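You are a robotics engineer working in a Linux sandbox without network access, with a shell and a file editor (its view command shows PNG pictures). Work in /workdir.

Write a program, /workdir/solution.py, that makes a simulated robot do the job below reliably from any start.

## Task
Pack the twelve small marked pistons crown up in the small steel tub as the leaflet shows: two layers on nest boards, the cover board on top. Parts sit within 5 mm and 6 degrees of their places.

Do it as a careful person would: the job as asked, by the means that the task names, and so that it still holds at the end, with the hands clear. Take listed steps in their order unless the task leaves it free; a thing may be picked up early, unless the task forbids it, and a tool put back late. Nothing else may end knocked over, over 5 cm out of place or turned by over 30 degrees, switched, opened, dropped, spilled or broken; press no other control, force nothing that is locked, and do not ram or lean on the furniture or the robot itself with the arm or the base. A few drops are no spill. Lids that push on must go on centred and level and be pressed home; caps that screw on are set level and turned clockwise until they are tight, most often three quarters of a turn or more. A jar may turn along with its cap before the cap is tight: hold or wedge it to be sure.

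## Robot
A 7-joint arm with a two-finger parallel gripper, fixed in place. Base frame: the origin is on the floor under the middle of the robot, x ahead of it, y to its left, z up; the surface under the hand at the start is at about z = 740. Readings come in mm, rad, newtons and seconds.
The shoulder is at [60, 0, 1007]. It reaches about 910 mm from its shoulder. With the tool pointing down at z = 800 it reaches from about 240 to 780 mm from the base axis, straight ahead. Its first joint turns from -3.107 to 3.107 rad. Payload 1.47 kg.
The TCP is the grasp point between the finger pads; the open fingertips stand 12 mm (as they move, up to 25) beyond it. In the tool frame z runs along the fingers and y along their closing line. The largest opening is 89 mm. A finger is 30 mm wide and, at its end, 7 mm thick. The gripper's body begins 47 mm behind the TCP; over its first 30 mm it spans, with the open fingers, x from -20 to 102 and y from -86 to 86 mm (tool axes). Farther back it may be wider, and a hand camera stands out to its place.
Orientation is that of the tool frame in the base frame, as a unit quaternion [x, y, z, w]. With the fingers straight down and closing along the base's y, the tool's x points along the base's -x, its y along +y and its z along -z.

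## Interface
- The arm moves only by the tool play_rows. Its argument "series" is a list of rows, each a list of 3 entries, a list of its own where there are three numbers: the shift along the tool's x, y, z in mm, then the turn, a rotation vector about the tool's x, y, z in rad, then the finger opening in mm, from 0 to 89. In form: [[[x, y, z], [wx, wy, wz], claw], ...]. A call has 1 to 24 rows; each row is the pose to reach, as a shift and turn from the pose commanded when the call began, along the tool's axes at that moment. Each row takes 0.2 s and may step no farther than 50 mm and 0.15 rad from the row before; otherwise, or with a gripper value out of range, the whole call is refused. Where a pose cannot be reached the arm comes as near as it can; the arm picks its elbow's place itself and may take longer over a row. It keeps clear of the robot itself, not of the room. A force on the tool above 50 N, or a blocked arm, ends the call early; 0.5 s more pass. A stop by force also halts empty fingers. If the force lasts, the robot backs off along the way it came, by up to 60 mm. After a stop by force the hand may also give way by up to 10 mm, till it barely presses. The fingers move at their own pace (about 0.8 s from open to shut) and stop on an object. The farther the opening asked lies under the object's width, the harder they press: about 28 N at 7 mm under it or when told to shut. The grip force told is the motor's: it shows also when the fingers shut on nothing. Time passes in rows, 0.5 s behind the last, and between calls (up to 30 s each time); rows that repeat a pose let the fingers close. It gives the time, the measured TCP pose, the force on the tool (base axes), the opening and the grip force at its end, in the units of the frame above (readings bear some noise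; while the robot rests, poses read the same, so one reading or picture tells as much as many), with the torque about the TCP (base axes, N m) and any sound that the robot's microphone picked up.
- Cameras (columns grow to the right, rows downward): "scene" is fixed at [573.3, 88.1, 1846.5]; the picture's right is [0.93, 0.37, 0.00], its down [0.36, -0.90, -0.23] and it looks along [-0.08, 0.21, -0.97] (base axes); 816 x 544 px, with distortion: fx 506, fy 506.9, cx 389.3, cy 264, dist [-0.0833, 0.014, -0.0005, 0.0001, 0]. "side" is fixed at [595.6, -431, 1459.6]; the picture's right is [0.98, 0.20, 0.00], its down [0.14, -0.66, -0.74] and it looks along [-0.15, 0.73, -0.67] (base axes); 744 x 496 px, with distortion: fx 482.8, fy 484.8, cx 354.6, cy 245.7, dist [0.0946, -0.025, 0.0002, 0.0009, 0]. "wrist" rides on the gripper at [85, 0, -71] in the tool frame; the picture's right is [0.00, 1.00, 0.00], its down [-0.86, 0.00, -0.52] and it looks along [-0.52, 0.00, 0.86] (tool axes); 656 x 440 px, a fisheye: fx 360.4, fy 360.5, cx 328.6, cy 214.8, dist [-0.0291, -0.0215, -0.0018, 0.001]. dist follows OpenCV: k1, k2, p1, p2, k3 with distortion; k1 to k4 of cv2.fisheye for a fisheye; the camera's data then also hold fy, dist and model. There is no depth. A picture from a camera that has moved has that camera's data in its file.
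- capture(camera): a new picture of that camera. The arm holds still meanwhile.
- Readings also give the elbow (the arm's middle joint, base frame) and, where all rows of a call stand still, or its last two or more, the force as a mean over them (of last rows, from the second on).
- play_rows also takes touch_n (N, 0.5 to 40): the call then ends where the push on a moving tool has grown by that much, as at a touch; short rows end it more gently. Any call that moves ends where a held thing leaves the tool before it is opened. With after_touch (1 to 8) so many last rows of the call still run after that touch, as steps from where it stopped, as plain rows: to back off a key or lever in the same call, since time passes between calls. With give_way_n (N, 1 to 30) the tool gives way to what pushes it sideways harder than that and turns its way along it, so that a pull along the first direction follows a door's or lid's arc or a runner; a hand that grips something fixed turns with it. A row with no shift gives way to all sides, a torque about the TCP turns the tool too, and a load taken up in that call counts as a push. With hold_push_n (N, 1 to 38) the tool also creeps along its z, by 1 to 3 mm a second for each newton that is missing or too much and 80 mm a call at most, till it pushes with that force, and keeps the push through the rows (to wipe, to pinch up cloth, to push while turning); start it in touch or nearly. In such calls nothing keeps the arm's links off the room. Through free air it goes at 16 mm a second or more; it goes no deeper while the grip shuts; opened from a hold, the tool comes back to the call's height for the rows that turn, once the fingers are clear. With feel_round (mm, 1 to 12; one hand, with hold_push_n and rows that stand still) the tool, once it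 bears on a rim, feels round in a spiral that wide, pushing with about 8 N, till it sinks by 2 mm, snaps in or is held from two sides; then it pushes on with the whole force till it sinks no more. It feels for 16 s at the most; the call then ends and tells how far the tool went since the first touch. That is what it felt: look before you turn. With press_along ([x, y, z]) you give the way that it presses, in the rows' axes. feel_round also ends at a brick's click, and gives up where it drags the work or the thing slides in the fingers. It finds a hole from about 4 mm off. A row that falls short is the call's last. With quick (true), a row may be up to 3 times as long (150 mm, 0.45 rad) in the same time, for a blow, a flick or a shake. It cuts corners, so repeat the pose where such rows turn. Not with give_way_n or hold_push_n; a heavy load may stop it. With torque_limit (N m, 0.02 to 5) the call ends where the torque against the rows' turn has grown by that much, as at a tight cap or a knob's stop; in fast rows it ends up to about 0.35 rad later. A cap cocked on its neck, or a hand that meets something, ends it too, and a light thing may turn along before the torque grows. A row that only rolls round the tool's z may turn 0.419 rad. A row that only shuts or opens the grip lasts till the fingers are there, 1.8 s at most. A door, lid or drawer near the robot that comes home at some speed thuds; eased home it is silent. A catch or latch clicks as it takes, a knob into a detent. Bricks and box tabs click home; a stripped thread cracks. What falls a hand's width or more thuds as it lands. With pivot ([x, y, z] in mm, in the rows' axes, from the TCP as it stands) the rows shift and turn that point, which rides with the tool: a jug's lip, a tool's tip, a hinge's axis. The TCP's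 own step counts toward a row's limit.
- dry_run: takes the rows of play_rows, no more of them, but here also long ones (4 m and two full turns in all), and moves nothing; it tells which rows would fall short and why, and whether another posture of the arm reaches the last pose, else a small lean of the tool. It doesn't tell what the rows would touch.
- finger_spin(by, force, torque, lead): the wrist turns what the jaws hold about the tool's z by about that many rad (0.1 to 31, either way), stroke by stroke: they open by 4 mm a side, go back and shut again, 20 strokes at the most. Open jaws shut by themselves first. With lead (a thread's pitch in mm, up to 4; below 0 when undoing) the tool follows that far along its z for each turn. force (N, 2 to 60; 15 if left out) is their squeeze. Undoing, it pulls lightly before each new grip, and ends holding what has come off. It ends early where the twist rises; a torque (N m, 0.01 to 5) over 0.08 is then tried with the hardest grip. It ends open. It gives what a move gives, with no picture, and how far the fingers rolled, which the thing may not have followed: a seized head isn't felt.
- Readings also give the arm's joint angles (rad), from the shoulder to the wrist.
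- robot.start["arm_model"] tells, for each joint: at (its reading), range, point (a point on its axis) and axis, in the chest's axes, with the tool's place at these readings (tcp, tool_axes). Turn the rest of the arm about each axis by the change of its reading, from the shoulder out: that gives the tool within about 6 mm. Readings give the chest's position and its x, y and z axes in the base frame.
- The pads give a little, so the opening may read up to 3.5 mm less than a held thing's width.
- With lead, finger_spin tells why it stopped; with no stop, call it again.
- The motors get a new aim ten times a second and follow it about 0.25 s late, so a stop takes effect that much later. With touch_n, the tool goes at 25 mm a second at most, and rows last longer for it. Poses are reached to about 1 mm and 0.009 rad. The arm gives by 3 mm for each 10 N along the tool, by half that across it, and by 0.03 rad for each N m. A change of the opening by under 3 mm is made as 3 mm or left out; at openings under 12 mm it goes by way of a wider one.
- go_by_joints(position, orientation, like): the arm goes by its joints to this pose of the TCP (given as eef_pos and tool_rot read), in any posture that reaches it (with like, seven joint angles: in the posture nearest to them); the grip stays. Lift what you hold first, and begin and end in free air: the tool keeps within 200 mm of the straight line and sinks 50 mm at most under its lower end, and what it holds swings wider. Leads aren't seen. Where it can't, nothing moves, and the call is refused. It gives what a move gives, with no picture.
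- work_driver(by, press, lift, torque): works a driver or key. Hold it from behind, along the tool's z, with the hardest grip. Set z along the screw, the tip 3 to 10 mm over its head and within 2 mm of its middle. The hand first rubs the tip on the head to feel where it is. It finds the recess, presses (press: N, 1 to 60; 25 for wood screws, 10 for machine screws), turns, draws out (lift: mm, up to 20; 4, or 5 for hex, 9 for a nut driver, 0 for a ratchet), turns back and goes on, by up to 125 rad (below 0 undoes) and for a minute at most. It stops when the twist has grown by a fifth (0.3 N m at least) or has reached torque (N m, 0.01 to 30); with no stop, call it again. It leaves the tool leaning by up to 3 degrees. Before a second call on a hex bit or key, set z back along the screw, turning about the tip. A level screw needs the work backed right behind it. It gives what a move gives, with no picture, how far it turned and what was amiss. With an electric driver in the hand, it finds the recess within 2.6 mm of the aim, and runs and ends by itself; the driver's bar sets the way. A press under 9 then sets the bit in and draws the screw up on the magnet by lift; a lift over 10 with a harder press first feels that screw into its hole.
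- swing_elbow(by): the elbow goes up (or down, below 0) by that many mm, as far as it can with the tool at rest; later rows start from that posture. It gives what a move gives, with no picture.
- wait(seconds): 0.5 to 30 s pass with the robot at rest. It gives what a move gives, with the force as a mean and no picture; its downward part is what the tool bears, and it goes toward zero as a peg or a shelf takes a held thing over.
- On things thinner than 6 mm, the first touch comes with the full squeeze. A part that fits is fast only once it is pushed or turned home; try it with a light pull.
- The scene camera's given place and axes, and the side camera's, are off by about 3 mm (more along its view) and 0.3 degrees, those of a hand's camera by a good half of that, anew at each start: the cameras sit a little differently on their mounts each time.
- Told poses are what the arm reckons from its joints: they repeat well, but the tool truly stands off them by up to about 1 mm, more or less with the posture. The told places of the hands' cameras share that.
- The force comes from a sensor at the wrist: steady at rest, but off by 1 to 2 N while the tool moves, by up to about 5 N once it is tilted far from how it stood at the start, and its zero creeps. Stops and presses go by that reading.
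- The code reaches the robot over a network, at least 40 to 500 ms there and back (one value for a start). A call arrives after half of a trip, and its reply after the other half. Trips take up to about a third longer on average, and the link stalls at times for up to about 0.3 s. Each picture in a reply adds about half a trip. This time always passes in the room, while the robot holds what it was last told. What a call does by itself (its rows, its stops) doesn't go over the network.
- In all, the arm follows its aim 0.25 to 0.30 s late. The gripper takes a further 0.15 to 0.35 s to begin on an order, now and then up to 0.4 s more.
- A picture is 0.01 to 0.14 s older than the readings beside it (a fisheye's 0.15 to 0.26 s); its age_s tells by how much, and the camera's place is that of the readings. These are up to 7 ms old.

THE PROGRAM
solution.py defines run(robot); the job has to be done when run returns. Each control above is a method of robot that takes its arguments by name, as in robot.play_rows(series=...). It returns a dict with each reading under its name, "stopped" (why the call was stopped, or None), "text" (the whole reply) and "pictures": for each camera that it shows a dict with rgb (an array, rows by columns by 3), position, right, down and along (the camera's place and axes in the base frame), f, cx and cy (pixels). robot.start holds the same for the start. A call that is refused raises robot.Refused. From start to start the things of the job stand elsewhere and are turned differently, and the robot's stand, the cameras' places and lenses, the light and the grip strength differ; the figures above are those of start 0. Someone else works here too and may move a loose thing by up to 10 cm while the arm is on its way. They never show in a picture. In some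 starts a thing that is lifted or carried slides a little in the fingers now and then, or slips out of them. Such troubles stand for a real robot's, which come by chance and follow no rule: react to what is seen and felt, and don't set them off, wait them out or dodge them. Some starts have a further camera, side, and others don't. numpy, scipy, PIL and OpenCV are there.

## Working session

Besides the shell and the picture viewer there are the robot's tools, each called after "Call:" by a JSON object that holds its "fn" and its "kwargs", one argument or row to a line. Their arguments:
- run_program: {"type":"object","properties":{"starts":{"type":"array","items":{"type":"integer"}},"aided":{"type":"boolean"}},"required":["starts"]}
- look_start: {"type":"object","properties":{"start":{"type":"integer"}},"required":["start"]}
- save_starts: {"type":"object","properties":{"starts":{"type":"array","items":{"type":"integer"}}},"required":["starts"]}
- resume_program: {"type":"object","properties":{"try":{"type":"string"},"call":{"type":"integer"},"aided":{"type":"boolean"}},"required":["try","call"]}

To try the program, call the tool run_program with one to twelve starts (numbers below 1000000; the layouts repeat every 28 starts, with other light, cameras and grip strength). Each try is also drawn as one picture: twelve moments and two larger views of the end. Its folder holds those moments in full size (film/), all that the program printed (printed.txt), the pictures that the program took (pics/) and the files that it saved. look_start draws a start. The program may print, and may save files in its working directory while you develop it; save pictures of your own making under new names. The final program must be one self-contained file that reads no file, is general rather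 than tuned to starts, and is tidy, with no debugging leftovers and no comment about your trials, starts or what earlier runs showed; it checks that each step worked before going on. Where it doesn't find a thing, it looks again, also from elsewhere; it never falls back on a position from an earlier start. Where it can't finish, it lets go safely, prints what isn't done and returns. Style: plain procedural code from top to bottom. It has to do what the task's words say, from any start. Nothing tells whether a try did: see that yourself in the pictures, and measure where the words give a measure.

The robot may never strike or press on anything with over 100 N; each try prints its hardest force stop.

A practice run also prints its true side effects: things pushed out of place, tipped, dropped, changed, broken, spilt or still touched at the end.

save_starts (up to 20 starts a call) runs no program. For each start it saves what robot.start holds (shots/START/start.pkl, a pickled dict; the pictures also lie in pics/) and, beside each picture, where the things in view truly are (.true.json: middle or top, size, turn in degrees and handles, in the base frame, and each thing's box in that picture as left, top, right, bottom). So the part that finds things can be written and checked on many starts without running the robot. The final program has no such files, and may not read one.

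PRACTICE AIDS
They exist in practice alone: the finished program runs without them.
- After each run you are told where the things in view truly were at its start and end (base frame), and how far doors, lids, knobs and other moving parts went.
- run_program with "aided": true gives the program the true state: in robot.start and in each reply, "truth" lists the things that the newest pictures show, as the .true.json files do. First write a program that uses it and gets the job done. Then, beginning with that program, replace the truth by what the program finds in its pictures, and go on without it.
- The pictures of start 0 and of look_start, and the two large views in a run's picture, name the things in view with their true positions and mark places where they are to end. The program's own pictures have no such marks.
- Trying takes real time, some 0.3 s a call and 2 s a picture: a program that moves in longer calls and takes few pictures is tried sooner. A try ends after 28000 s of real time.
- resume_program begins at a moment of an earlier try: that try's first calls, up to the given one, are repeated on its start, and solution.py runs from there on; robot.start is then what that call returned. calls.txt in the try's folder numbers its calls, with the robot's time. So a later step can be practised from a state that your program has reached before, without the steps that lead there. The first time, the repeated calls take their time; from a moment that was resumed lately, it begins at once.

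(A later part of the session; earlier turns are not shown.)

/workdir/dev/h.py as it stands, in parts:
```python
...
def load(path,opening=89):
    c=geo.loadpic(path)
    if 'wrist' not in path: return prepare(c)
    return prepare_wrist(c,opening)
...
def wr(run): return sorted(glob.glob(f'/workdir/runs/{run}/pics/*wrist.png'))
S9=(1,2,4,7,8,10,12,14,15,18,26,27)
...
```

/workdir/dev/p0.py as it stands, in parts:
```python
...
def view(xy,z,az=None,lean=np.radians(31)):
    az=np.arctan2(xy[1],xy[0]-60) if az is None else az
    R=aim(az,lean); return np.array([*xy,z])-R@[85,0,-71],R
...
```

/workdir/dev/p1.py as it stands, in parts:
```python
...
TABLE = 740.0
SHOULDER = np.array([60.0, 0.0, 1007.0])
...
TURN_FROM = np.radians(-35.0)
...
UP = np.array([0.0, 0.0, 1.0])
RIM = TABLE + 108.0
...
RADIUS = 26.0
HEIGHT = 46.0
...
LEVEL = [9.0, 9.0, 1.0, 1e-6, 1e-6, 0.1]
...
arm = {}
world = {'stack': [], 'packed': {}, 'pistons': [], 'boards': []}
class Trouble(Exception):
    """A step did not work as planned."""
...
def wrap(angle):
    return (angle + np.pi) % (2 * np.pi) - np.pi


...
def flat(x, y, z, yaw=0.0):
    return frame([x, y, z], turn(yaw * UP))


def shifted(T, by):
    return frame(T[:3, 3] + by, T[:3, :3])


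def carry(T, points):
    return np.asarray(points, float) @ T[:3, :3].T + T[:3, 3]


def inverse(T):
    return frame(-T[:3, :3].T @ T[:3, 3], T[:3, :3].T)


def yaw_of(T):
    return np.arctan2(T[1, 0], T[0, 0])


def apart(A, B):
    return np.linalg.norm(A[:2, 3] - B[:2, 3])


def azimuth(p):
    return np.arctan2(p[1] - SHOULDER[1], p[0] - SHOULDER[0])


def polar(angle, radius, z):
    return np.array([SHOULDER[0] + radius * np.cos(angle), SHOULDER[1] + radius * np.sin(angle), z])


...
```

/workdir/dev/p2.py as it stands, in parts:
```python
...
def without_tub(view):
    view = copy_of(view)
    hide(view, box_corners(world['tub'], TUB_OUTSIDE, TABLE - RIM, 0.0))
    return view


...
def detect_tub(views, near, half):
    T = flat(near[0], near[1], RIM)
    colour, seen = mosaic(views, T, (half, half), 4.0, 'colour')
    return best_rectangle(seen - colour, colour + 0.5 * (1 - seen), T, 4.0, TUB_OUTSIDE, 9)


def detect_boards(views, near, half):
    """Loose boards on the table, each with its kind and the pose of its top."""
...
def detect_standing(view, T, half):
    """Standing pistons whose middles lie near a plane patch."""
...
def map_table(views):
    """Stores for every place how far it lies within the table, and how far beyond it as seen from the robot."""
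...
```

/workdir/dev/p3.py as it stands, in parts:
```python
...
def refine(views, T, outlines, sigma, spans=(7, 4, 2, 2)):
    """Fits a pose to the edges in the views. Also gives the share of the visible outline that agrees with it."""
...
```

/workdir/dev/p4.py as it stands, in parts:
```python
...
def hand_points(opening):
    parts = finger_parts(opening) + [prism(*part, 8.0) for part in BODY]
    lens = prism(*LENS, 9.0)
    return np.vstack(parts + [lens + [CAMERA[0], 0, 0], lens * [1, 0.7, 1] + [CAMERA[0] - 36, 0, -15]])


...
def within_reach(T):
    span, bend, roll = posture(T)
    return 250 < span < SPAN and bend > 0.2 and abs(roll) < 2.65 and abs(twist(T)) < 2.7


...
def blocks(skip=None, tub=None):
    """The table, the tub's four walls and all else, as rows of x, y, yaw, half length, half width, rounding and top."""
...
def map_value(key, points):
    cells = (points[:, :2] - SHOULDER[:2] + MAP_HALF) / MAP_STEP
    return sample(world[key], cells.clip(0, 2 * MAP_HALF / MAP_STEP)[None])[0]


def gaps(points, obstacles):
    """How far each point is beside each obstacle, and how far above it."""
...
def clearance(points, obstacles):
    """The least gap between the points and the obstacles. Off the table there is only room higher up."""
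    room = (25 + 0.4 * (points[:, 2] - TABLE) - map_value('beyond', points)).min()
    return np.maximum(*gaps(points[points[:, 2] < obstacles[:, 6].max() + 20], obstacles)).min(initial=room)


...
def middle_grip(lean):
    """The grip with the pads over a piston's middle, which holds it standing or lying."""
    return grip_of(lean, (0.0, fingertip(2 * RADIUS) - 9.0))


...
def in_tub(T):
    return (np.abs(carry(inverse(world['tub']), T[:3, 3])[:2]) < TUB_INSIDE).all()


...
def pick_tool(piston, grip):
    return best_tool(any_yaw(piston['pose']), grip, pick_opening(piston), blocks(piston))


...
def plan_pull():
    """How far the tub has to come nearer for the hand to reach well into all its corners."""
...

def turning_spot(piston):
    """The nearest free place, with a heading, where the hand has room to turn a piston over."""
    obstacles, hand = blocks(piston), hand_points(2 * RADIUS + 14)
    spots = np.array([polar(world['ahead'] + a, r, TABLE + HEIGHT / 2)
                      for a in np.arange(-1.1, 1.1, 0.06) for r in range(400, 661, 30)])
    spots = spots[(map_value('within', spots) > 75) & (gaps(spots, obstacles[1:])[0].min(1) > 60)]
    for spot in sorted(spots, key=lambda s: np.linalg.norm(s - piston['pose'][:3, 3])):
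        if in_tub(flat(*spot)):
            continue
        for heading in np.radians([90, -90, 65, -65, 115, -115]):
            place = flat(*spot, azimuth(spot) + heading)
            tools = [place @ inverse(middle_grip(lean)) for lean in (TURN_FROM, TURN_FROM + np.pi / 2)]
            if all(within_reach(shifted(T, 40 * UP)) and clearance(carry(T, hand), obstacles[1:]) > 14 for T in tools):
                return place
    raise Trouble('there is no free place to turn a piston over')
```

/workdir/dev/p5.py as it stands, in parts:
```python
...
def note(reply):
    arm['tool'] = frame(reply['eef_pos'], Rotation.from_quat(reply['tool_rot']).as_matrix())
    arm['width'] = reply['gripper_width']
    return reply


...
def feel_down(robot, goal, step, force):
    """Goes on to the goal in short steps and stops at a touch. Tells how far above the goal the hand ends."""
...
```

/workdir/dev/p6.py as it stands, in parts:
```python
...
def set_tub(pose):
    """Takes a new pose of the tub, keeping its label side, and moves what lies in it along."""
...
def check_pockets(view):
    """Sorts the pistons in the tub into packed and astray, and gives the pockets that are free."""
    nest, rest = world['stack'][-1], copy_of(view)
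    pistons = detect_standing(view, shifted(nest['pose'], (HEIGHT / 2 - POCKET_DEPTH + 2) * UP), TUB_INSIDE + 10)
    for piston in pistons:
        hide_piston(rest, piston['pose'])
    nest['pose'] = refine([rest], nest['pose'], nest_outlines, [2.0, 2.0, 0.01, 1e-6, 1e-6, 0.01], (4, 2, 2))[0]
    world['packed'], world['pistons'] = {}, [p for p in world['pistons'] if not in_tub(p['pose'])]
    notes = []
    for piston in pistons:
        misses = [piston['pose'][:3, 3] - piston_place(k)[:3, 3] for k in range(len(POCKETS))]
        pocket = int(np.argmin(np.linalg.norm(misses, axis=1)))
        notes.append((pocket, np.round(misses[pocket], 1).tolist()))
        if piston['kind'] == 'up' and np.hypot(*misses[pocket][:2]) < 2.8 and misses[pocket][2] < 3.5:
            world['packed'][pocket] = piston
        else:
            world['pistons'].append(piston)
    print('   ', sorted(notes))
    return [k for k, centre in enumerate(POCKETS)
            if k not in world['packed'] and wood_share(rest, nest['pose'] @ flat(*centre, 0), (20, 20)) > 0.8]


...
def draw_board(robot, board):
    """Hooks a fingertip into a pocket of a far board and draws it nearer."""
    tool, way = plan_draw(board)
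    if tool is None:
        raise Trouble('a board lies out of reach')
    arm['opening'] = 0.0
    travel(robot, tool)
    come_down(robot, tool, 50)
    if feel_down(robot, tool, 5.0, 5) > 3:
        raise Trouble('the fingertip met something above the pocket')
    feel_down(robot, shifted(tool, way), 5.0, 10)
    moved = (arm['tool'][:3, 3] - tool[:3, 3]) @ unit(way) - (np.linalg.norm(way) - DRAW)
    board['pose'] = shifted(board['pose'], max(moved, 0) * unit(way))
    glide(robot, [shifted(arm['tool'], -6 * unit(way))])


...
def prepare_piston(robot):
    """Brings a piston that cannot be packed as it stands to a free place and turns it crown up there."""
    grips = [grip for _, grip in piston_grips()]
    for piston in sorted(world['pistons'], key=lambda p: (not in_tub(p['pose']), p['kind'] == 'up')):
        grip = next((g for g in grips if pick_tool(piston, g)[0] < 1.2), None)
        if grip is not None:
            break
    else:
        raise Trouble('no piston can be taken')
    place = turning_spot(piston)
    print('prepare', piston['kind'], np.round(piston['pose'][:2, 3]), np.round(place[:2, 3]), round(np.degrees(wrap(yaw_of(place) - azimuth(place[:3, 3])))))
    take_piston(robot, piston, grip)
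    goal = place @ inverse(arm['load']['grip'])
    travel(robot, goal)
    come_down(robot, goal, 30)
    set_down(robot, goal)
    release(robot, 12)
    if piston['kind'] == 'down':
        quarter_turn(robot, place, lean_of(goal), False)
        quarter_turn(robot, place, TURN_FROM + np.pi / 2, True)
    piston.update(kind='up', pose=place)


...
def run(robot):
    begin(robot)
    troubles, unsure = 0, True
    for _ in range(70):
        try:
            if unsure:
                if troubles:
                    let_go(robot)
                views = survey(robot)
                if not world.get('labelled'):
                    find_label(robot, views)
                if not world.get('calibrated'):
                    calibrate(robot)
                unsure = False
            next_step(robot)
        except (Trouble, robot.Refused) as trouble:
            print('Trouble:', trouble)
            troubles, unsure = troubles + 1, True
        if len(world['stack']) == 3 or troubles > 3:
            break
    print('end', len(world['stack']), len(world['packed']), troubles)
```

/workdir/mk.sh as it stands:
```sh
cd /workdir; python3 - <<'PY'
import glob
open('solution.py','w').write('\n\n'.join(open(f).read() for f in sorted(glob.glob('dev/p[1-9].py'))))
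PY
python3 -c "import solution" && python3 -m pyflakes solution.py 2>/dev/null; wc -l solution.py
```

View /workdir/v/a.png

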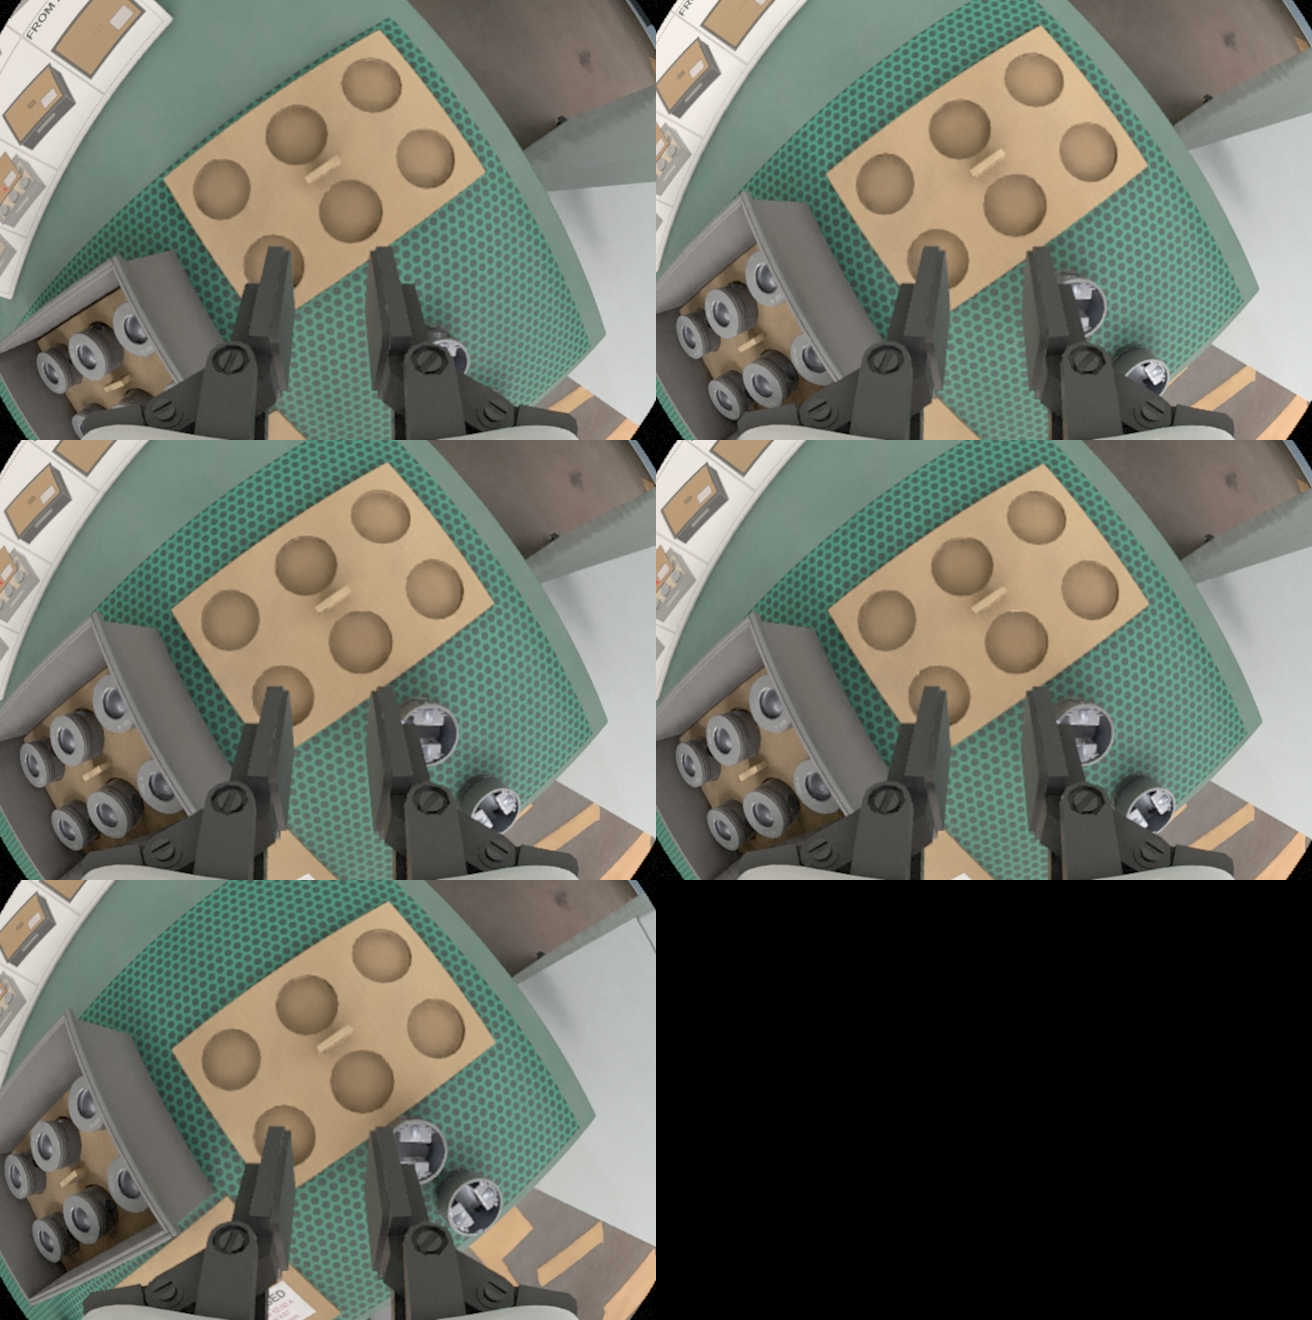

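```bash
cd /workdir && cat > dev/sv.py <<'E'
def offline_survey(fs,ahead=None):
    views=[load(f,14) for f in fs]
    world.clear(); world.update({'stack': [], 'packed': {}, 'pistons': [], 'boards': []})
    world['ahead']=azimuth(views[1]['pose'][:3,3])
    middle=polar(world['ahead'],520,0)
    tub,score=detect_tub(views,middle,450)
    set_tub(flat(*refine(views, tub, tub_outlines, LEVEL)[0][:2, 3], RIM, yaw_of(tub)))
    map_table(views)
    outside=[without_tub(v) for v in views]
    world['boards']=detect_boards(outside,middle,620)
    found=[detect_standing(view, flat(*view['pose'][:2, 3], TABLE + HEIGHT / 2), (420, 420)) for view in outside]
    for piston in sorted(sum(found, []), key=lambda p: -p['steepness']):
        if all(apart(piston['pose'], other['pose']) > 40 for other in world['pistons']):
            world['pistons'].append(piston)
    return views
E
cat > dev/t8.py <<'E'
exec(open('dev/h.py').read()); exec(open('dev/sv.py').read())
fs=wr('011_start26')
offline_survey(fs[49:52])
print(len(world['pistons']),len(world['boards']))
piston=world['pistons'][0]
obstacles, hand = blocks(piston), hand_points(2 * RADIUS + 14)
spots = np.array([polar(world['ahead'] + a, r, TABLE + HEIGHT / 2) for a in np.arange(-1.1, 1.1, 0.06) for r in range(340, 800, 30)])
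spots = spots[(map_value('within', spots) > 60) & (gaps(spots, obstacles[1:])[0].min(1) > 50)]
for s in spots:
    if in_tub(flat(*s)): continue
    out=[]
    for h in (90,-90,65,-65,115,-115,45,-45,135,-135):
        place=flat(*s,azimuth(s)+np.radians(h))
        tools=[place@inverse(middle_grip(l)) for l in np.linspace(TURN_FROM,TURN_FROM+np.pi/2,4)]
        ok=all(within_reach(shifted(T,20*UP)) for T in tools)
        c=min(clearance(carry(T,hand),obstacles[1:]) for T in tools)
        out.append(f"{c:4.0f}" if ok else '   -')
    print(f"a{wrap(azimuth(s)-world['ahead']):5.2f} r{np.linalg.norm(s[:2]-SHOULDER[:2]):4.0f} w{map_value('within',s[None])[0]:4.0f}",*out)
E
python3 dev/t8.py
```

```text
4 1
a-0.62 r 700 w  69    -    -    -    -    -    -    -    -    -    -
a-0.62 r 730 w  87    -    -    -    -    -    -    -    -    -    -
a-0.62 r 760 w  76    -    -    -    -    -    -    -    -    -    -
a-0.56 r 760 w 104    -    -    -    -    -    -    -    -    -    -
a-0.56 r 790 w  82    -    -    -    -    -    -    -    -    -    -
a-0.50 r 760 w 134    -    -    -    -    -    -    -    -    -    -
a-0.50 r 790 w 113    -    -    -    -    -    -    -    -    -    -
a-0.44 r 580 w  69   10   -3   -2   12   -1   -4   10   10    -    -
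a-0.44 r 610 w  90   -6   -3    5   -3    -    -    -    -    -    -
a-0.44 r 760 w 167    -    -    -    -    -    -    -    -    -    -
a-0.44 r 790 w 146    -    -    -    -    -    -    -    -    -    -
a-0.38 r 610 w 114   -4   -3   -4   -7    -    -    -    -    -    -
a-0.38 r 640 w 137  -10   -4    -    -    -    -    -    -    -    -
a-0.38 r 730 w 208    -    -    -    -    -    -    -    -    -    -
a-0.38 r 760 w 201    -    -    -    -    -    -    -    -    -    -
a-0.38 r 790 w 182    -    -    -    -    -    -    -    -    -    -
a-0.32 r 670 w 185   -7  -17    -    -    -    -    -    -    -    -
a-0.32 r 700 w 209    -    -    -    -    -    -    -    -    -    -
a-0.32 r 730 w 233    -    -    -    -    -    -    -    -    -    -
a-0.32 r 760 w 236    -    -    -    -    -    -    -    -    -    -
a-0.32 r 790 w 219    -    -    -    -    -    -    -    -    -    -
a-0.26 r 730 w 257    -    -    -    -    -    -    -    -    -    -
a-0.26 r 760 w 272    -    -    -    -    -    -    -    -    -    -
a-0.26 r 790 w 253    -    -    -    -    -    -    -    -    -    -
a 0.28 r 550 w 153   -4   -4   -4   -4   -4   -4   -4   -4    -    -
a 0.28 r 670 w 214   -4   -4    -    -    -    -    -    -    -    -
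a 0.28 r 700 w 187    -    -    -    -    -    -    -    -    -    -
a 0.28 r 730 w 161    -    -    -    -    -    -    -    -    -    -
a 0.28 r 760 w 135    -    -    -    -    -    -    -    -    -    -
a 0.28 r 790 w 110    -    -    -    -    -    -    -    -    -    -
a 0.34 r 520 w 125   -8   -3  -11   -4   -8   -0   -7   -4   -6   -3
a 0.34 r 550 w 155   -4   -3   -4   -4   -3    5   -5   -4    -    -
a 0.34 r 580 w 184   -3   -4   -4   -4   -4   -3   -4   -4    -    -
a 0.34 r 610 w 212   -4   -4   -4   -4    -    -    -    -    -    -
a 0.34 r 640 w 215   -4   -4    -    -    -    -    -    -    -    -
a 0.34 r 670 w 214   -4   -4    -    -    -    -    -    -    -    -
a 0.34 r 700 w 209    -    -    -    -    -    -    -    -    -    -
a 0.34 r 730 w 186    -    -    -    -    -    -    -    -    -    -
a 0.34 r 760 w 162    -    -    -    -    -    -    -    -    -    -
a 0.34 r 790 w 140    -    -    -    -    -    -    -    -    -    -
a 0.40 r 490 w 100  -11   -5   -7   -6  -15   -4   -7   -5    -    -
a 0.40 r 520 w 130   -4   -2   -5   -4  -21   -4   -5    4  -22  -10
a 0.40 r 550 w 157   -4    2   -5   -4   -4    8   -5    5    -    -
a 0.40 r 580 w 177   -4   -4   -3   -4   -4   -1    4    9    -    -
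a 0.40 r 610 w 179   -4   -4   -3   -4    -    -    -    -    -    -
a 0.40 r 640 w 177   -4   -4    -    -    -    -    -    -    -    -
a 0.40 r 670 w 174   -4   -7    -    -    -    -    -    -    -    -
a 0.40 r 700 w 171    -    -    -    -    -    -    -    -    -    -
a 0.40 r 730 w 169    -    -    -    -    -    -    -    -    -    -
a 0.40 r 760 w 166    -    -    -    -    -    -    -    -    -    -
a 0.40 r 790 w 163    -    -    -    -    -    -    -    -    -    -
a 0.46 r 460 w  81   -5  -16   -5   -8   -5  -18   -5  -11    -    -
a 0.46 r 490 w 110   -5  -25   -5   -5   -5  -24   -5   -7    -    -
a 0.46 r 520 w 139   -4  -30   -5   -6  -10  -26   -4   -5  -15  -18
a 0.46 r 550 w 147   -3  -32   -0   -8   -3  -27   17    2    -    -
a 0.46 r 580 w 143   -4  -33    3   -9   -4  -32   17    9    -    -
a 0.46 r 610 w 142   -4  -39   -4  -18    -    -    -    -    -    -
a 0.46 r 640 w 139   -4  -42    -    -    -    -    -    -    -    -
a 0.46 r 670 w 135   -4  -47    -    -    -    -    -    -    -    -
a 0.46 r 700 w 130    -    -    -    -    -    -    -    -    -    -
a 0.46 r 730 w 126    -    -    -    -    -    -    -    -    -    -
a 0.46 r 760 w 121    -    -    -    -    -    -    -    -    -    -
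a 0.46 r 790 w 117    -    -    -    -    -    -    -    -    -    -
a 0.52 r 520 w 121   -3  -60    3  -29   -3  -60    7   -8   -5  -32
a 0.52 r 550 w 115   -2  -66   12  -36   -4  -64    8   -5    -    -
a 0.52 r 580 w 109    2  -70   12  -37    1  -67   18   -1    -    -
a 0.52 r 610 w 105   -3  -74   -4  -43    -    -    -    -    -    -
a 0.52 r 640 w 102   -2  -81    -    -    -    -    -    -    -    -
a 0.52 r 670 w  96    2  -86    -    -    -    -    -    -    -    -
a 0.52 r 700 w  89    -    -    -    -    -    -    -    -    -    -
a 0.52 r 730 w  83    -    -    -    -    -    -    -    -    -    -
a 0.52 r 760 w  77    -    -    -    -    -    -    -    -    -    -
a 0.52 r 790 w  70    -    -    -    -    -    -    -    -    -    -
a 0.58 r 550 w  83   -6  -97   -7  -59    8  -98   -4  -18    -    -
a 0.58 r 580 w  75  -14 -105  -11  -66   10 -103    1  -12    -    -
a 0.58 r 610 w  69  -18 -109  -18  -70    -    -    -    -    -    -
a 0.58 r 640 w  65  -25 -116    -    -    -    -    -    -    -    -
```

```bash
cd /workdir && cat > dev/t9.py <<'E'
exec(open('dev/h.py').read()); exec(open('dev/sv.py').read())
W={}
for s in S9:
    fs=wr(f'009_start{s}')
    fs=fs[1:]
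    offline_survey(fs[:3]) 
    by=plan_pull(); set_tub(shifted(world['tub'],by))
    print(s,len(fs),len(world['boards']),[p['kind'][0] for p in world['pistons']],np.round(by))
    W[s]=dict(world)
pickle.dump(W,open('dev/worlds.pkl','wb'))
E
python3 dev/t9.py
```

```text
1 4 3 ['d', 'u', 'u', 'u', 'd', 'u', 'd', 'u', 'u'] [-0. -0.  0.]
2 4 3 ['d', 'd', 'u', 'u', 'u'] [-0. -0.  0.]
4 4 2 ['d', 'u', 'u', 'u', 'd', 'u'] [-0. -0.  0.]
7 4 2 ['u', 'u', 'd', 'd'] [-0. -0.  0.]
8 4 3 ['u', 'd', 'u', 'u', 'd', 'u'] [-0. -0.  0.]
10 4 2 ['d', 'u', 'u', 'u', 'd', 'u', 'u', 'd', 'u', 'u'] [-0. -0.  0.]
12 4 2 ['u', 'd', 'd', 'u', 'u', 'd'] [-0.  0.  0.]
14 4 2 ['u', 'u', 'd', 'd', 'u', 'u', 'u', 'd', 'u'] [-12.  -9.   0.]
15 4 1 ['u', 'd', 'd', 'u', 'u', 'd'] [-0. -0.  0.]
18 4 2 ['u', 'u', 'u', 'u', 'u', 'u', 'd', 'd', 'u'] [-0. -0.  0.]
26 4 2 ['d', 'u', 'd', 'u', 'u', 'd', 'u', 'u', 'u'] [-31. -16.   0.]
27 4 2 ['d', 'u', 'u', 'u', 'd', 'd', 'd', 'u'] [-0. -0.  0.]
```

```bash
cd /workdir && sed -i 's/offline_survey(fs\[:3\]) /offline_survey(fs)/' dev/t9.py && python3 dev/t9.py; head -30 dev/t7.py
```

```text
1 4 3 ['d', 'u', 'u', 'u', 'd', 'u', 'd', 'u', 'u'] [-0. -0.  0.]
2 4 3 ['d', 'd', 'u', 'u', 'u'] [-0. -0.  0.]
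4 4 1 ['d', 'u', 'u', 'u', 'd', 'u'] [-0. -0.  0.]
7 4 2 ['u', 'u', 'd', 'd'] [-0. -0.  0.]
8 4 3 ['u', 'd', 'u', 'u', 'd', 'u'] [-0. -0.  0.]
10 4 2 ['d', 'u', 'u', 'u', 'd', 'u', 'u', 'd', 'u', 'u'] [-0. -0.  0.]
12 4 2 ['u', 'd', 'd', 'u', 'u', 'd'] [-0.  0.  0.]
14 4 2 ['u', 'u', 'd', 'd', 'u', 'u', 'u', 'd', 'u'] [-12.  -9.   0.]
15 4 1 ['u', 'd', 'd', 'u', 'u', 'd'] [-0. -0.  0.]
18 4 2 ['u', 'u', 'u', 'u', 'u', 'u', 'd', 'd', 'u'] [-0. -0.  0.]
26 4 2 ['d', 'u', 'd', 'u', 'u', 'd', 'u', 'u', 'u'] [-31. -16.   0.]
27 4 2 ['d', 'u', 'u', 'u', 'd', 'd', 'd', 'u'] [-0. -0.  0.]
exec(open('dev/h.py').read())
for s in S9:
    t=time.time()
    views=[load(p) for p in wr(f'009_start{s}')[1:4]]
    world.pop('tub',None); world['ahead']=azimuth(views[0]['pose'][:3,3]); middle=polar(world['ahead'],520,0)
    tub,sc=detect_tub(views,middle,450); set_tub(tub); map_table(views)
    outside=[without_tub(v) for v in views]
    world['boards']=detect_boards(outside,middle,620)
    found=[detect_standing(v,flat(*v['pose'][:2,3],763),(420,420)) for v in outside]
    world['pistons']=[]
    for p in sorted(sum(found,[]),key=lambda p:-p['steepness']):
        if all(apart(p['pose'],o['pose'])>40 for o in world['pistons']): world['pistons'].append(p)
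    world['stack']=[]
    pb=[plan_board(b) for b in world['boards']]
    print(s,round(sc,2),[b['kind'] for b in world['boards']],''.join(p['kind'][0] for p in world['pistons']),[round(p['pose'][2,3]) for p in world['pistons']],np.round(np.linalg.norm(plan_pull())),[(round(c,1),w,round(np.degrees(lean_of(g))) if g is not None else None) for c,_,w,g in pb],round(time.time()-t,1))
```

```bash
cd /workdir && python3 - <<'E'
import re
p=open('dev/p4.py').read()
i=p.index('def turning_spot')
p=p[:i]+'''def turning_spot(piston):
    """The nearest free place, with a heading, where the hand has room to turn a piston over; None if there is none."""
    obstacles, hand = blocks(piston)[1:], hand_points(2 * RADIUS + 14)
    spots = np.array([polar(world['ahead'] + a, r, TABLE + HEIGHT / 2)
                      for a in np.arange(-1.1, 1.1, 0.04) for r in range(400, 681, 20)])
    spots = spots[(map_value('within', spots) > 70) & (gaps(spots, obstacles)[0].min(1) > 55)]
    grips = [middle_grip(lean) for lean in TURN_FROM + np.array([0.0, 1.0, 0.33, 0.67]) * np.pi / 2]
    for spot in sorted(spots, key=lambda s: np.linalg.norm(s - piston['pose'][:3, 3])):
        for heading in [] if in_tub(flat(*spot)) else np.radians([90, -90, 65, -65, 115, -115, 45, -45]):
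            place = flat(*spot, azimuth(spot) + heading)
            tools = [place @ inverse(grip) for grip in grips]
            if all(within_reach(shifted(T, 20 * UP)) and clearance(carry(T, hand), obstacles) > 12 for T in tools):
                return place
    return None
'''
open('dev/p4.py','w').write(p)
p=open('dev/p6.py').read()
p=p.replace('''        grip = next((g for g in grips if pick_tool(piston, g)[0] < 1.2), None)
        if grip is not None:
            break
    else:
        raise Trouble('no piston can be taken')
    place = turning_spot(piston)
''','''        grip = next((g for g in grips if pick_tool(piston, g)[0] < 1.2), None)
        place = None if grip is None else turning_spot(piston)
        if place is not None:
            break
    else:
        raise Trouble('no piston can be taken and turned')
''')
p=p.replace("feel_down(robot, shifted(tool, way), 5.0, 10)","feel_down(robot, shifted(tool, way), 5.0, 20)")
p=p.replace("< 2.8 and misses","< 3.5 and misses")
p=p.replace("troubles > 3:","troubles > 6:")
p=p.replace("    print('end', len(world['stack']), len(world['packed']), troubles)","    print('\\n' * 2600, 'end', len(world['stack']), len(world['packed']), log)")
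p=p.replace("troubles, unsure = 0, True\n","troubles, unsure, log = 0, True, []\n")
p=p.replace("            print('Trouble:', trouble)\n","            print('Trouble:', trouble)\n            log.append(str(trouble)[:60])\n")
open('dev/p6.py','w').write(p)
E
sh mk.sh
```

```text
1324 solution.py
```

```bash
cd /workdir && python3 - <<'E'
p=open('dev/p6.py').read()
p=p.replace("print('\\n' * 2600, 'end'","PRINT('end'")
p=p.replace("print(","dbg(").replace("PRINT(","print(")
open('dev/p6.py','w').write(p)
open('dev/p7.py','w').write('''def dbg(*a, **k):
    with open('log.txt', 'a') as f:
        print(*a, **k, file=f)
''')
p=open('dev/p5.py').read()
p=p.replace("    arm['width'] = reply['gripper_width']\n","    arm['width'] = reply['gripper_width']\n    arm['time'] = reply['time']\n")
open('dev/p5.py','w').write(p)
p=open('dev/p6.py').read()
p=p.replace("dbg('Trouble:', trouble)","dbg('\\nTrouble:', arm['time'], trouble)")
open('dev/p6.py','w').write(p)
E
sh mk.sh
```

```text
1330 solution.py
```

Call:
{"fn": "run_program", "kwargs": {
  "starts": [28,29,30,31,32,33,34,35,36,37,38,39]
}}

```text
start 28: the program ran to its end; ended at 1009 s after 403 calls; force stops 0; side effects: none; picture: runs/012_start28/film.png
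truly, at the start (base frame, mm): 
truly, at the end (base frame, mm): small steel tub middle [539.0, 464.0, 794.0], turned -52.0 degrees; nest board middle [539.0, 463.0, 762.0], turned -52.0 degrees; small marked piston middle [520.0, 553.0, 770.0], turned 152.0 degrees; small marked piston middle [557.0, 372.0, 770.0], turned 164.0 degrees; small marked piston middle [507.0, 438.0, 770.0], turned 27.0 degrees; small marked piston middle [96.0, 517.0, 766.0], turned -92.0 degrees; small marked piston middle [521.0, 552.0, 819.0], turned 136.0 degrees; small marked piston middle [558.0, 373.0, 819.0], turned -107.0 degrees; nest board middle [539.0, 462.0, 811.0], turned 128.0 degrees; small marked piston middle [572.0, 487.0, 770.0], turned -62.0 degrees; small marked piston middle [620.0, 79.0, 766.0], turned 165.0 degrees; small marked piston middle [457.0, 502.0, 770.0], turned 17.0 degrees; small marked piston middle [457.0, 502.0, 819.0], turned -107.0 degrees; small marked piston middle [621.0, 423.0, 819.0], turned -23.0 degrees; small marked piston middle [623.0, 423.0, 770.0], turned 5.0 degrees; cover board middle [343.0, 295.0, 754.0], turned -46.0 degrees
end 2 4 ['a move was stopped: stopped in row 5: the held thing left th', 'the load has left the fingers', 'a move was stopped: stopped in row 6: the held thing left th', 'row 1 steps farther than a row can; nothing moved', 'no piston can be taken and turned', 'no piston can be taken and turned', 'no piston can be taken and turned']

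start 29: the program ran to its end; ended at 1021 s after 429 calls; force stops 0; side effects: none; picture: runs/012_start29/film.png
truly, at the start (base frame, mm): small steel tub middle [589.0, 397.0, 794.0], turned -43.0 degrees; nest board middle [409.0, 626.0, 758.0], turned -140.0 degrees; small marked piston middle [169.0, 555.0, 763.0], turned -49.0 degrees; small marked piston middle [226.0, 497.0, 763.0], turned 6.0 degrees; small marked piston middle [310.0, 444.0, 763.0], turned 31.0 degrees; small marked piston middle [101.0, 500.0, 763.0], turned 103.0 degrees; small marked piston middle [175.0, 423.0, 763.0], turned 137.0 degrees; small marked piston middle [227.0, 348.0, 763.0], turned -167.0 degrees; nest board middle [799.0, 217.0, 758.0], turned 27.0 degrees; small marked piston middle [584.0, 155.0, 763.0], turned 43.0 degrees; small marked piston middle [671.0, 47.0, 763.0], turned 101.0 degrees; small marked piston middle [742.0, 1.0, 763.0], turned 146.0 degrees; small marked piston middle [512.0, 77.0, 763.0], turned 76.0 degrees; small marked piston middle [580.0, 18.0, 763.0], turned -136.0 degrees; small marked piston middle [637.0, -80.0, 763.0], turned 71.0 degrees; cover board middle [429.0, 247.0, 754.0], turned -45.0 degrees
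truly, at the end (base frame, mm): small steel tub middle [589.0, 397.0, 794.0], turned -43.0 degrees; nest board middle [589.0, 395.0, 811.0], turned 137.0 degrees; small marked piston middle [676.0, 374.0, 770.0], turned -60.0 degrees; small marked piston middle [618.0, 430.0, 770.0], turned -23.0 degrees; small marked piston middle [562.0, 371.0, 770.0], turned 18.0 degrees; small marked piston middle [133.0, 494.0, 766.0], turned -74.0 degrees; small marked piston middle [501.0, 421.0, 819.0], turned 62.0 degrees; small marked piston middle [617.0, 425.0, 819.0], turned 180.0 degrees; nest board middle [590.0, 400.0, 762.0], turned -43.0 degrees; small marked piston middle [620.0, 315.0, 770.0], turned -94.0 degrees; small marked piston middle [677.0, 369.0, 819.0], turned -12.0 degrees; small marked piston middle [558.0, 485.0, 770.0], turned -93.0 degrees; small marked piston middle [558.0, 482.0, 819.0], turned 63.0 degrees; small marked piston middle [621.0, 310.0, 819.0], turned -96.0 degrees; small marked piston middle [502.0, 427.0, 770.0], turned -77.0 degrees; cover board middle [429.0, 247.0, 754.0], turned -45.0 degrees
end 2 5 ['the fingers shut to 0.0 mm instead of 6.0 mm', 'a move was stopped: stopped in row 6: the held thing left th', 'a move was stopped: stopped in row 4: the held thing left th', 'a piston is not where it was', 'a move was stopped: stopped in row 5: the held thing left th', 'no piston can be taken and turned', 'no piston can be taken and turned']

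start 30: the program ran to its end; ended at 804 s after 327 calls; force stops 0; side effects: none; picture: runs/012_start30/film.png
truly, at the start (base frame, mm): 
truly, at the end (base frame, mm): 
end 2 1 ['the fingers met something on their way down', 'row 1 steps farther than a row can; nothing moved', 'row 1 steps farther than a row can; nothing moved', 'row 1 steps farther than a row can; nothing moved', 'row 1 steps farther than a row can; nothing moved', 'row 1 steps farther than a row can; nothing moved', 'row 1 steps farther than a row can; nothing moved']

start 31: the program ran to its end; ended at 867 s after 320 calls; force stops 0; side effects: none; picture: runs/012_start31/film.png
truly, at the start (base frame, mm): 
truly, at the end (base frame, mm): small steel tub middle [506.0, 430.0, 794.0], turned -43.0 degrees; nest board middle [506.0, 429.0, 811.0], turned 137.0 degrees; small marked piston middle [594.0, 403.0, 770.0], turned -65.0 degrees; small marked piston middle [535.0, 459.0, 770.0], turned -13.0 degrees; small marked piston middle [474.0, 514.0, 770.0], turned -116.0 degrees; small marked piston middle [536.0, 459.0, 819.0], turned -20.0 degrees; small marked piston middle [475.0, 515.0, 819.0], turned 133.0 degrees; small marked piston middle [479.0, 399.0, 819.0], turned 25.0 degrees; nest board middle [506.0, 429.0, 762.0], turned -43.0 degrees; small marked piston middle [480.0, 399.0, 770.0], turned -49.0 degrees; small marked piston middle [539.0, 343.0, 819.0], turned 173.0 degrees; small marked piston middle [419.0, 453.0, 770.0], turned -77.0 degrees; small marked piston middle [419.0, 455.0, 819.0], turned -106.0 degrees; small marked piston middle [595.0, 403.0, 819.0], turned -92.0 degrees; small marked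 piston middle [538.0, 342.0, 770.0], turned 20.0 degrees; cover board middle [507.0, 430.0, 856.0], turned -43.0 degrees
end 3 0 []

start 32: the program ran to its end; ended at 976 s after 382 calls; force stops 0; side effects: lot piston3 on the floor; picture: runs/012_start32/film.png
truly, at the start (base frame, mm): 
truly, at the end (base frame, mm): small steel tub middle [570.0, 451.0, 794.0], turned -127.0 degrees; nest board middle [570.0, 449.0, 762.0], turned 54.0 degrees; small marked piston middle [585.0, 540.0, 770.0], turned -110.0 degrees; small marked piston middle [488.0, 405.0, 770.0], turned -143.0 degrees; small marked piston middle [537.0, 471.0, 770.0], turned -157.0 degrees; small marked piston middle [-622.0, 561.0, 26.0], turned -15.0 degrees; small marked piston middle [585.0, 541.0, 819.0], turned 128.0 degrees; small marked piston middle [489.0, 409.0, 819.0], turned 99.0 degrees; nest board middle [570.0, 451.0, 811.0], turned 54.0 degrees; small marked piston middle [605.0, 424.0, 770.0], turned 177.0 degrees; small marked piston middle [555.0, 360.0, 819.0], turned 19.0 degrees; small marked piston middle [652.0, 489.0, 770.0], turned -19.0 degrees; small marked piston middle [651.0, 494.0, 819.0], turned 99.0 degrees; small marked piston middle [604.0, 425.0, 819.0], turned 177.0 degrees; small marked piston middle [555.0, 358.0, 770.0], turned 51.0 degrees; cover board middle [409.0, 243.0, 754.0], turned -42.0 degrees
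end 2 5 ['no nest board is to be seen', 'the fingers shut to 0.0 mm instead of 6.0 mm', 'a piston is not where it was', 'a move was stopped: stopped in row 22: the held thing left t', 'no piston can be taken and turned', 'no piston can be taken and turned', 'no piston can be taken and turned']

start 33: the program ran to its end; ended at 1009 s after 400 calls; force stops 0; side effects: lot piston3 on the floor; picture: runs/012_start33/film.png
truly, at the start (base frame, mm): small steel tub middle [544.0, 450.0, 794.0], turned -55.0 degrees; nest board middle [322.0, 644.0, 758.0], turned -44.0 degrees; small marked piston middle [140.0, 607.0, 763.0], turned -29.0 degrees; small marked piston middle [203.0, 525.0, 763.0], turned -8.0 degrees; small marked piston middle [289.0, 455.0, 763.0], turned -33.0 degrees; small marked piston middle [66.0, 509.0, 763.0], turned 88.0 degrees; small marked piston middle [134.0, 460.0, 763.0], turned 146.0 degrees; small marked piston middle [207.0, 405.0, 763.0], turned -161.0 degrees; nest board middle [757.0, 219.0, 758.0], turned -56.0 degrees; small marked piston middle [547.0, 174.0, 763.0], turned -138.0 degrees; small marked piston middle [617.0, 114.0, 763.0], turned 69.0 degrees; small marked piston middle [670.0, 13.0, 763.0], turned -86.0 degrees; small marked piston middle [460.0, 115.0, 763.0], turned 130.0 degrees; small marked piston middle [532.0, 67.0, 763.0], turned -114.0 degrees; small marked piston middle [569.0, -53.0, 763.0], turned -171.0 degrees; cover board middle [379.0, 295.0, 754.0], turned -49.0 degrees
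truly, at the end (base frame, mm): small steel tub middle [544.0, 450.0, 794.0], turned -55.0 degrees; nest board middle [547.0, 449.0, 762.0], turned -55.0 degrees; small marked piston middle [534.0, 540.0, 770.0], turned -10.0 degrees; small marked piston middle [627.0, 407.0, 770.0], turned -92.0 degrees; small marked piston middle [513.0, 424.0, 770.0], turned -61.0 degrees; small marked piston middle [-431.0, 1270.0, 26.0], turned 110.0 degrees; small marked piston middle [532.0, 539.0, 819.0], turned 89.0 degrees; small marked piston middle [577.0, 470.0, 819.0], turned -179.0 degrees; nest board middle [544.0, 448.0, 811.0], turned 125.0 degrees; small marked piston middle [559.0, 358.0, 770.0], turned 77.0 degrees; small marked piston middle [558.0, 358.0, 819.0], turned -61.0 degrees; small marked piston middle [466.0, 494.0, 770.0], turned 85.0 degrees; small marked piston middle [463.0, 493.0, 819.0], turned -168.0 degrees; small marked piston middle [624.0, 404.0, 819.0], turned -19.0 degrees; small marked piston middle [579.0, 473.0, 770.0], turned -135.0 degrees; cover board middle [379.0, 295.0, 754.0], turned -49.0 degrees
end 2 5 ['the fingers met something on their way down', 'a move was stopped: stopped in row 9: the held thing left th', 'a move was stopped: stopped in row 9: the held thing left th', 'no piston can be taken and turned', 'no piston can be taken and turned', 'no piston can be taken and turned', 'no piston can be taken and turned']

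start 34: the program ran to its end; ended at 923 s after 360 calls; force stops 0; side effects: none; picture: runs/012_start34/film.png
truly, at the start (base frame, mm): 
truly, at the end (base frame, mm): small steel tub middle [450.0, 578.0, 794.0], turned 144.0 degrees; nest board middle [447.0, 578.0, 811.0], turned 144.0 degrees; small marked piston middle [491.0, 499.0, 770.0], turned 46.0 degrees; small marked piston middle [540.0, 567.0, 770.0], turned -109.0 degrees; small marked piston middle [358.0, 594.0, 770.0], turned -15.0 degrees; small marked piston middle [404.0, 659.0, 819.0], turned -3.0 degrees; small marked piston middle [405.0, 661.0, 770.0], turned 122.0 degrees; small marked piston middle [423.0, 546.0, 819.0], turned -135.0 degrees; nest board middle [449.0, 580.0, 762.0], turned -36.0 degrees; small marked piston middle [472.0, 613.0, 770.0], turned 71.0 degrees; small marked piston middle [356.0, 591.0, 819.0], turned 140.0 degrees; small marked piston middle [426.0, 546.0, 770.0], turned -86.0 degrees; small marked piston middle [538.0, 565.0, 819.0], turned 147.0 degrees; small marked piston middle [470.0, 612.0, 819.0], turned -88.0 degrees; small marked piston middle [490.0, 498.0, 819.0], turned 15.0 degrees; cover board middle [449.0, 578.0, 856.0], turned 144.0 degrees
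end 3 0 ['a piston is not where it was']

start 35: the program ran to its end; ended at 951 s after 400 calls; force stops 0; side effects: lot piston10 is still touched; picture: runs/012_start35/film.png
truly, at the start (base frame, mm): small steel tub middle [549.0, 395.0, 794.0], turned -60.0 degrees; nest board middle [315.0, 590.0, 758.0], turned -48.0 degrees; small marked piston middle [134.0, 519.0, 763.0], turned -56.0 degrees; small marked piston middle [191.0, 462.0, 763.0], turned 19.0 degrees; small marked piston middle [269.0, 400.0, 763.0], turned 42.0 degrees; small marked piston middle [70.0, 453.0, 763.0], turned 100.0 degrees; small marked piston middle [117.0, 386.0, 763.0], turned 140.0 degrees; small marked piston middle [195.0, 336.0, 763.0], turned -167.0 degrees; nest board middle [752.0, 162.0, 758.0], turned -56.0 degrees; small marked piston middle [535.0, 118.0, 763.0], turned 37.0 degrees; small marked piston middle [604.0, 48.0, 763.0], turned 82.0 degrees; small marked piston middle [660.0, -8.0, 763.0], turned 129.0 degrees; small marked piston middle [456.0, 45.0, 763.0], turned 176.0 degrees; small marked piston middle [522.0, -16.0, 763.0], turned -111.0 degrees; small marked piston middle [605.0, -78.0, 763.0], turned 71.0 degrees; cover board middle [359.0, 229.0, 754.0], turned 137.0 degrees
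truly, at the end (base frame, mm): small steel tub middle [549.0, 395.0, 794.0], turned -60.0 degrees; nest board middle [550.0, 396.0, 762.0], turned -60.0 degrees; small marked piston middle [626.0, 346.0, 770.0], turned 155.0 degrees; small marked piston middle [586.0, 416.0, 770.0], turned -25.0 degrees; small marked piston middle [515.0, 376.0, 770.0], turned 12.0 degrees; small marked piston middle [70.0, 453.0, 763.0], turned 100.0 degrees; small marked piston middle [473.0, 447.0, 819.0], turned 141.0 degrees; small marked piston middle [558.0, 304.0, 819.0], turned 54.0 degrees; nest board middle [550.0, 396.0, 811.0], turned 120.0 degrees; small marked piston middle [557.0, 304.0, 770.0], turned -53.0 degrees; small marked piston middle [626.0, 346.0, 819.0], turned 130.0 degrees; small marked piston middle [544.0, 486.0, 770.0], turned -126.0 degrees; small marked piston middle [544.0, 487.0, 819.0], turned -109.0 degrees; small marked piston middle [550.0, 394.0, 899.0], turned -128.0 degrees; small marked piston middle [474.0, 445.0, 770.0], turned -94.0 degrees; cover board middle [359.0, 229.0, 754.0], turned 137.0 degrees
end 2 4 ['a piston is not where it was', 'the piston met something above its pocket', 'the piston met something above its pocket', 'the piston met something above its pocket', 'the piston met something above its pocket', 'the piston met something above its pocket', 'the piston met something above its pocket']

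start 36: the program ran to its end; ended at 974 s after 402 calls; force stops 0; side effects: none; picture: runs/012_start36/film.png
truly, at the start (base frame, mm): small steel tub middle [642.0, 372.0, 794.0], turned 56.0 degrees; nest board middle [451.0, 548.0, 758.0], turned -146.0 degrees; small marked piston middle [257.0, 463.0, 763.0], turned -145.0 degrees; small marked piston middle [322.0, 403.0, 763.0], turned 2.0 degrees; small marked piston middle [411.0, 312.0, 763.0], turned 45.0 degrees; small marked piston middle [203.0, 398.0, 763.0], turned 95.0 degrees; small marked piston middle [268.0, 311.0, 763.0], turned 148.0 degrees; small marked piston middle [346.0, 248.0, 763.0], turned 180.0 degrees; nest board middle [881.0, 193.0, 758.0], turned -58.0 degrees; small marked piston middle [725.0, 131.0, 763.0], turned 41.0 degrees; small marked piston middle [780.0, 54.0, 763.0], turned 85.0 degrees; small marked piston middle [858.0, -16.0, 763.0], turned 100.0 degrees; small marked piston middle [613.0, -8.0, 763.0], turned 133.0 degrees; small marked piston middle [773.0, -69.0, 763.0], turned -158.0 degrees; small marked piston middle [715.0, -124.0, 763.0], turned -133.0 degrees; cover board middle [509.0, 124.0, 754.0], turned -45.0 degrees
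truly, at the end (base frame, mm): small steel tub middle [642.0, 372.0, 794.0], turned 56.0 degrees; nest board middle [642.0, 373.0, 762.0], turned -123.0 degrees; small marked piston middle [608.0, 395.0, 770.0], turned 107.0 degrees; small marked piston middle [676.0, 350.0, 770.0], turned -90.0 degrees; small marked piston middle [562.0, 329.0, 819.0], turned 12.0 degrees; small marked piston middle [675.0, 350.0, 819.0], turned -116.0 degrees; small marked piston middle [630.0, 282.0, 819.0], turned 98.0 degrees; small marked piston middle [609.0, 396.0, 819.0], turned 101.0 degrees; nest board middle [641.0, 373.0, 811.0], turned -124.0 degrees; small marked piston middle [562.0, 327.0, 770.0], turned 113.0 degrees; small marked piston middle [721.0, 418.0, 819.0], turned -160.0 degrees; small marked piston middle [633.0, 282.0, 770.0], turned 21.0 degrees; small marked piston middle [721.0, 420.0, 770.0], turned 176.0 degrees; small marked piston middle [654.0, 464.0, 819.0], turned -102.0 degrees; small marked piston middle [653.0, 464.0, 770.0], turned -31.0 degrees; cover board middle [642.0, 373.0, 856.0], turned 56.0 degrees
end 3 0 ['no nest board is to be seen', 'no nest board is to be seen', 'no nest board is to be seen', 'no piston can be taken and turned']

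start 37: the program ran to its end; ended at 799 s after 347 calls; force stops 0; side effects: none; picture: runs/012_start37/film.png
truly, at the start (base frame, mm): 
truly, at the end (base frame, mm): small steel tub middle [589.0, 453.0, 794.0], turned 135.0 degrees; nest board middle [588.0, 454.0, 762.0], turned 135.0 degrees; small marked piston middle [559.0, 541.0, 770.0], turned 131.0 degrees; small marked piston middle [617.0, 484.0, 770.0], turned -141.0 degrees; small marked piston middle [618.0, 368.0, 819.0], turned -109.0 degrees; small marked piston middle [616.0, 484.0, 819.0], turned -37.0 degrees; small marked piston middle [674.0, 427.0, 819.0], turned 56.0 degrees; small marked piston middle [558.0, 426.0, 819.0], turned 99.0 degrees; nest board middle [588.0, 455.0, 811.0], turned -45.0 degrees; small marked piston middle [502.0, 484.0, 770.0], turned -45.0 degrees; small marked piston middle [500.0, 485.0, 819.0], turned 115.0 degrees; small marked piston middle [617.0, 369.0, 770.0], turned -31.0 degrees; small marked piston middle [559.0, 426.0, 770.0], turned -153.0 degrees; small marked piston middle [557.0, 541.0, 819.0], turned -54.0 degrees; small marked piston middle [674.0, 426.0, 770.0], turned 140.0 degrees; cover board middle [588.0, 454.0, 856.0], turned 135.0 degrees
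end 3 0 ['a piston is not where it was']

start 38: the program ran to its end; ended at 724 s after 275 calls; force stops 0; side effects: none; picture: runs/012_start38/film.png
truly, at the start (base frame, mm): 
truly, at the end (base frame, mm): 
end 2 2 ['a move was stopped: stopped in row 5: the held thing left th', 'a piston is not where it was', 'a piston is not where it was', 'a piston is not where it was', 'a piston is not where it was', 'a piston is not where it was', 'a piston is not where it was']

start 39: the program ran to its end; ended at 842 s after 336 calls; force stops 0; side effects: none; picture: runs/012_start39/film.png
truly, at the start (base frame, mm): 
truly, at the end (base frame, mm): small steel tub middle [597.0, 439.0, 794.0], turned -46.0 degrees; nest board middle [598.0, 439.0, 762.0], turned 134.0 degrees; small marked piston middle [512.0, 472.0, 770.0], turned -119.0 degrees; small marked piston middle [626.0, 468.0, 770.0], turned -45.0 degrees; small marked piston middle [570.0, 411.0, 770.0], turned 22.0 degrees; small marked piston middle [624.0, 356.0, 819.0], turned -81.0 degrees; small marked piston middle [510.0, 473.0, 819.0], turned 143.0 degrees; small marked piston middle [627.0, 471.0, 819.0], turned 167.0 degrees; nest board middle [598.0, 442.0, 811.0], turned 134.0 degrees; small marked piston middle [625.0, 352.0, 770.0], turned 132.0 degrees; small marked piston middle [685.0, 411.0, 819.0], turned 70.0 degrees; small marked piston middle [571.0, 528.0, 770.0], turned -168.0 degrees; small marked piston middle [571.0, 531.0, 819.0], turned 63.0 degrees; small marked piston middle [569.0, 415.0, 819.0], turned -54.0 degrees; small marked piston middle [684.0, 409.0, 770.0], turned 71.0 degrees; cover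 board middle [596.0, 440.0, 856.0], turned -46.0 degrees
end 3 0 ['a piston is not where it was']
```

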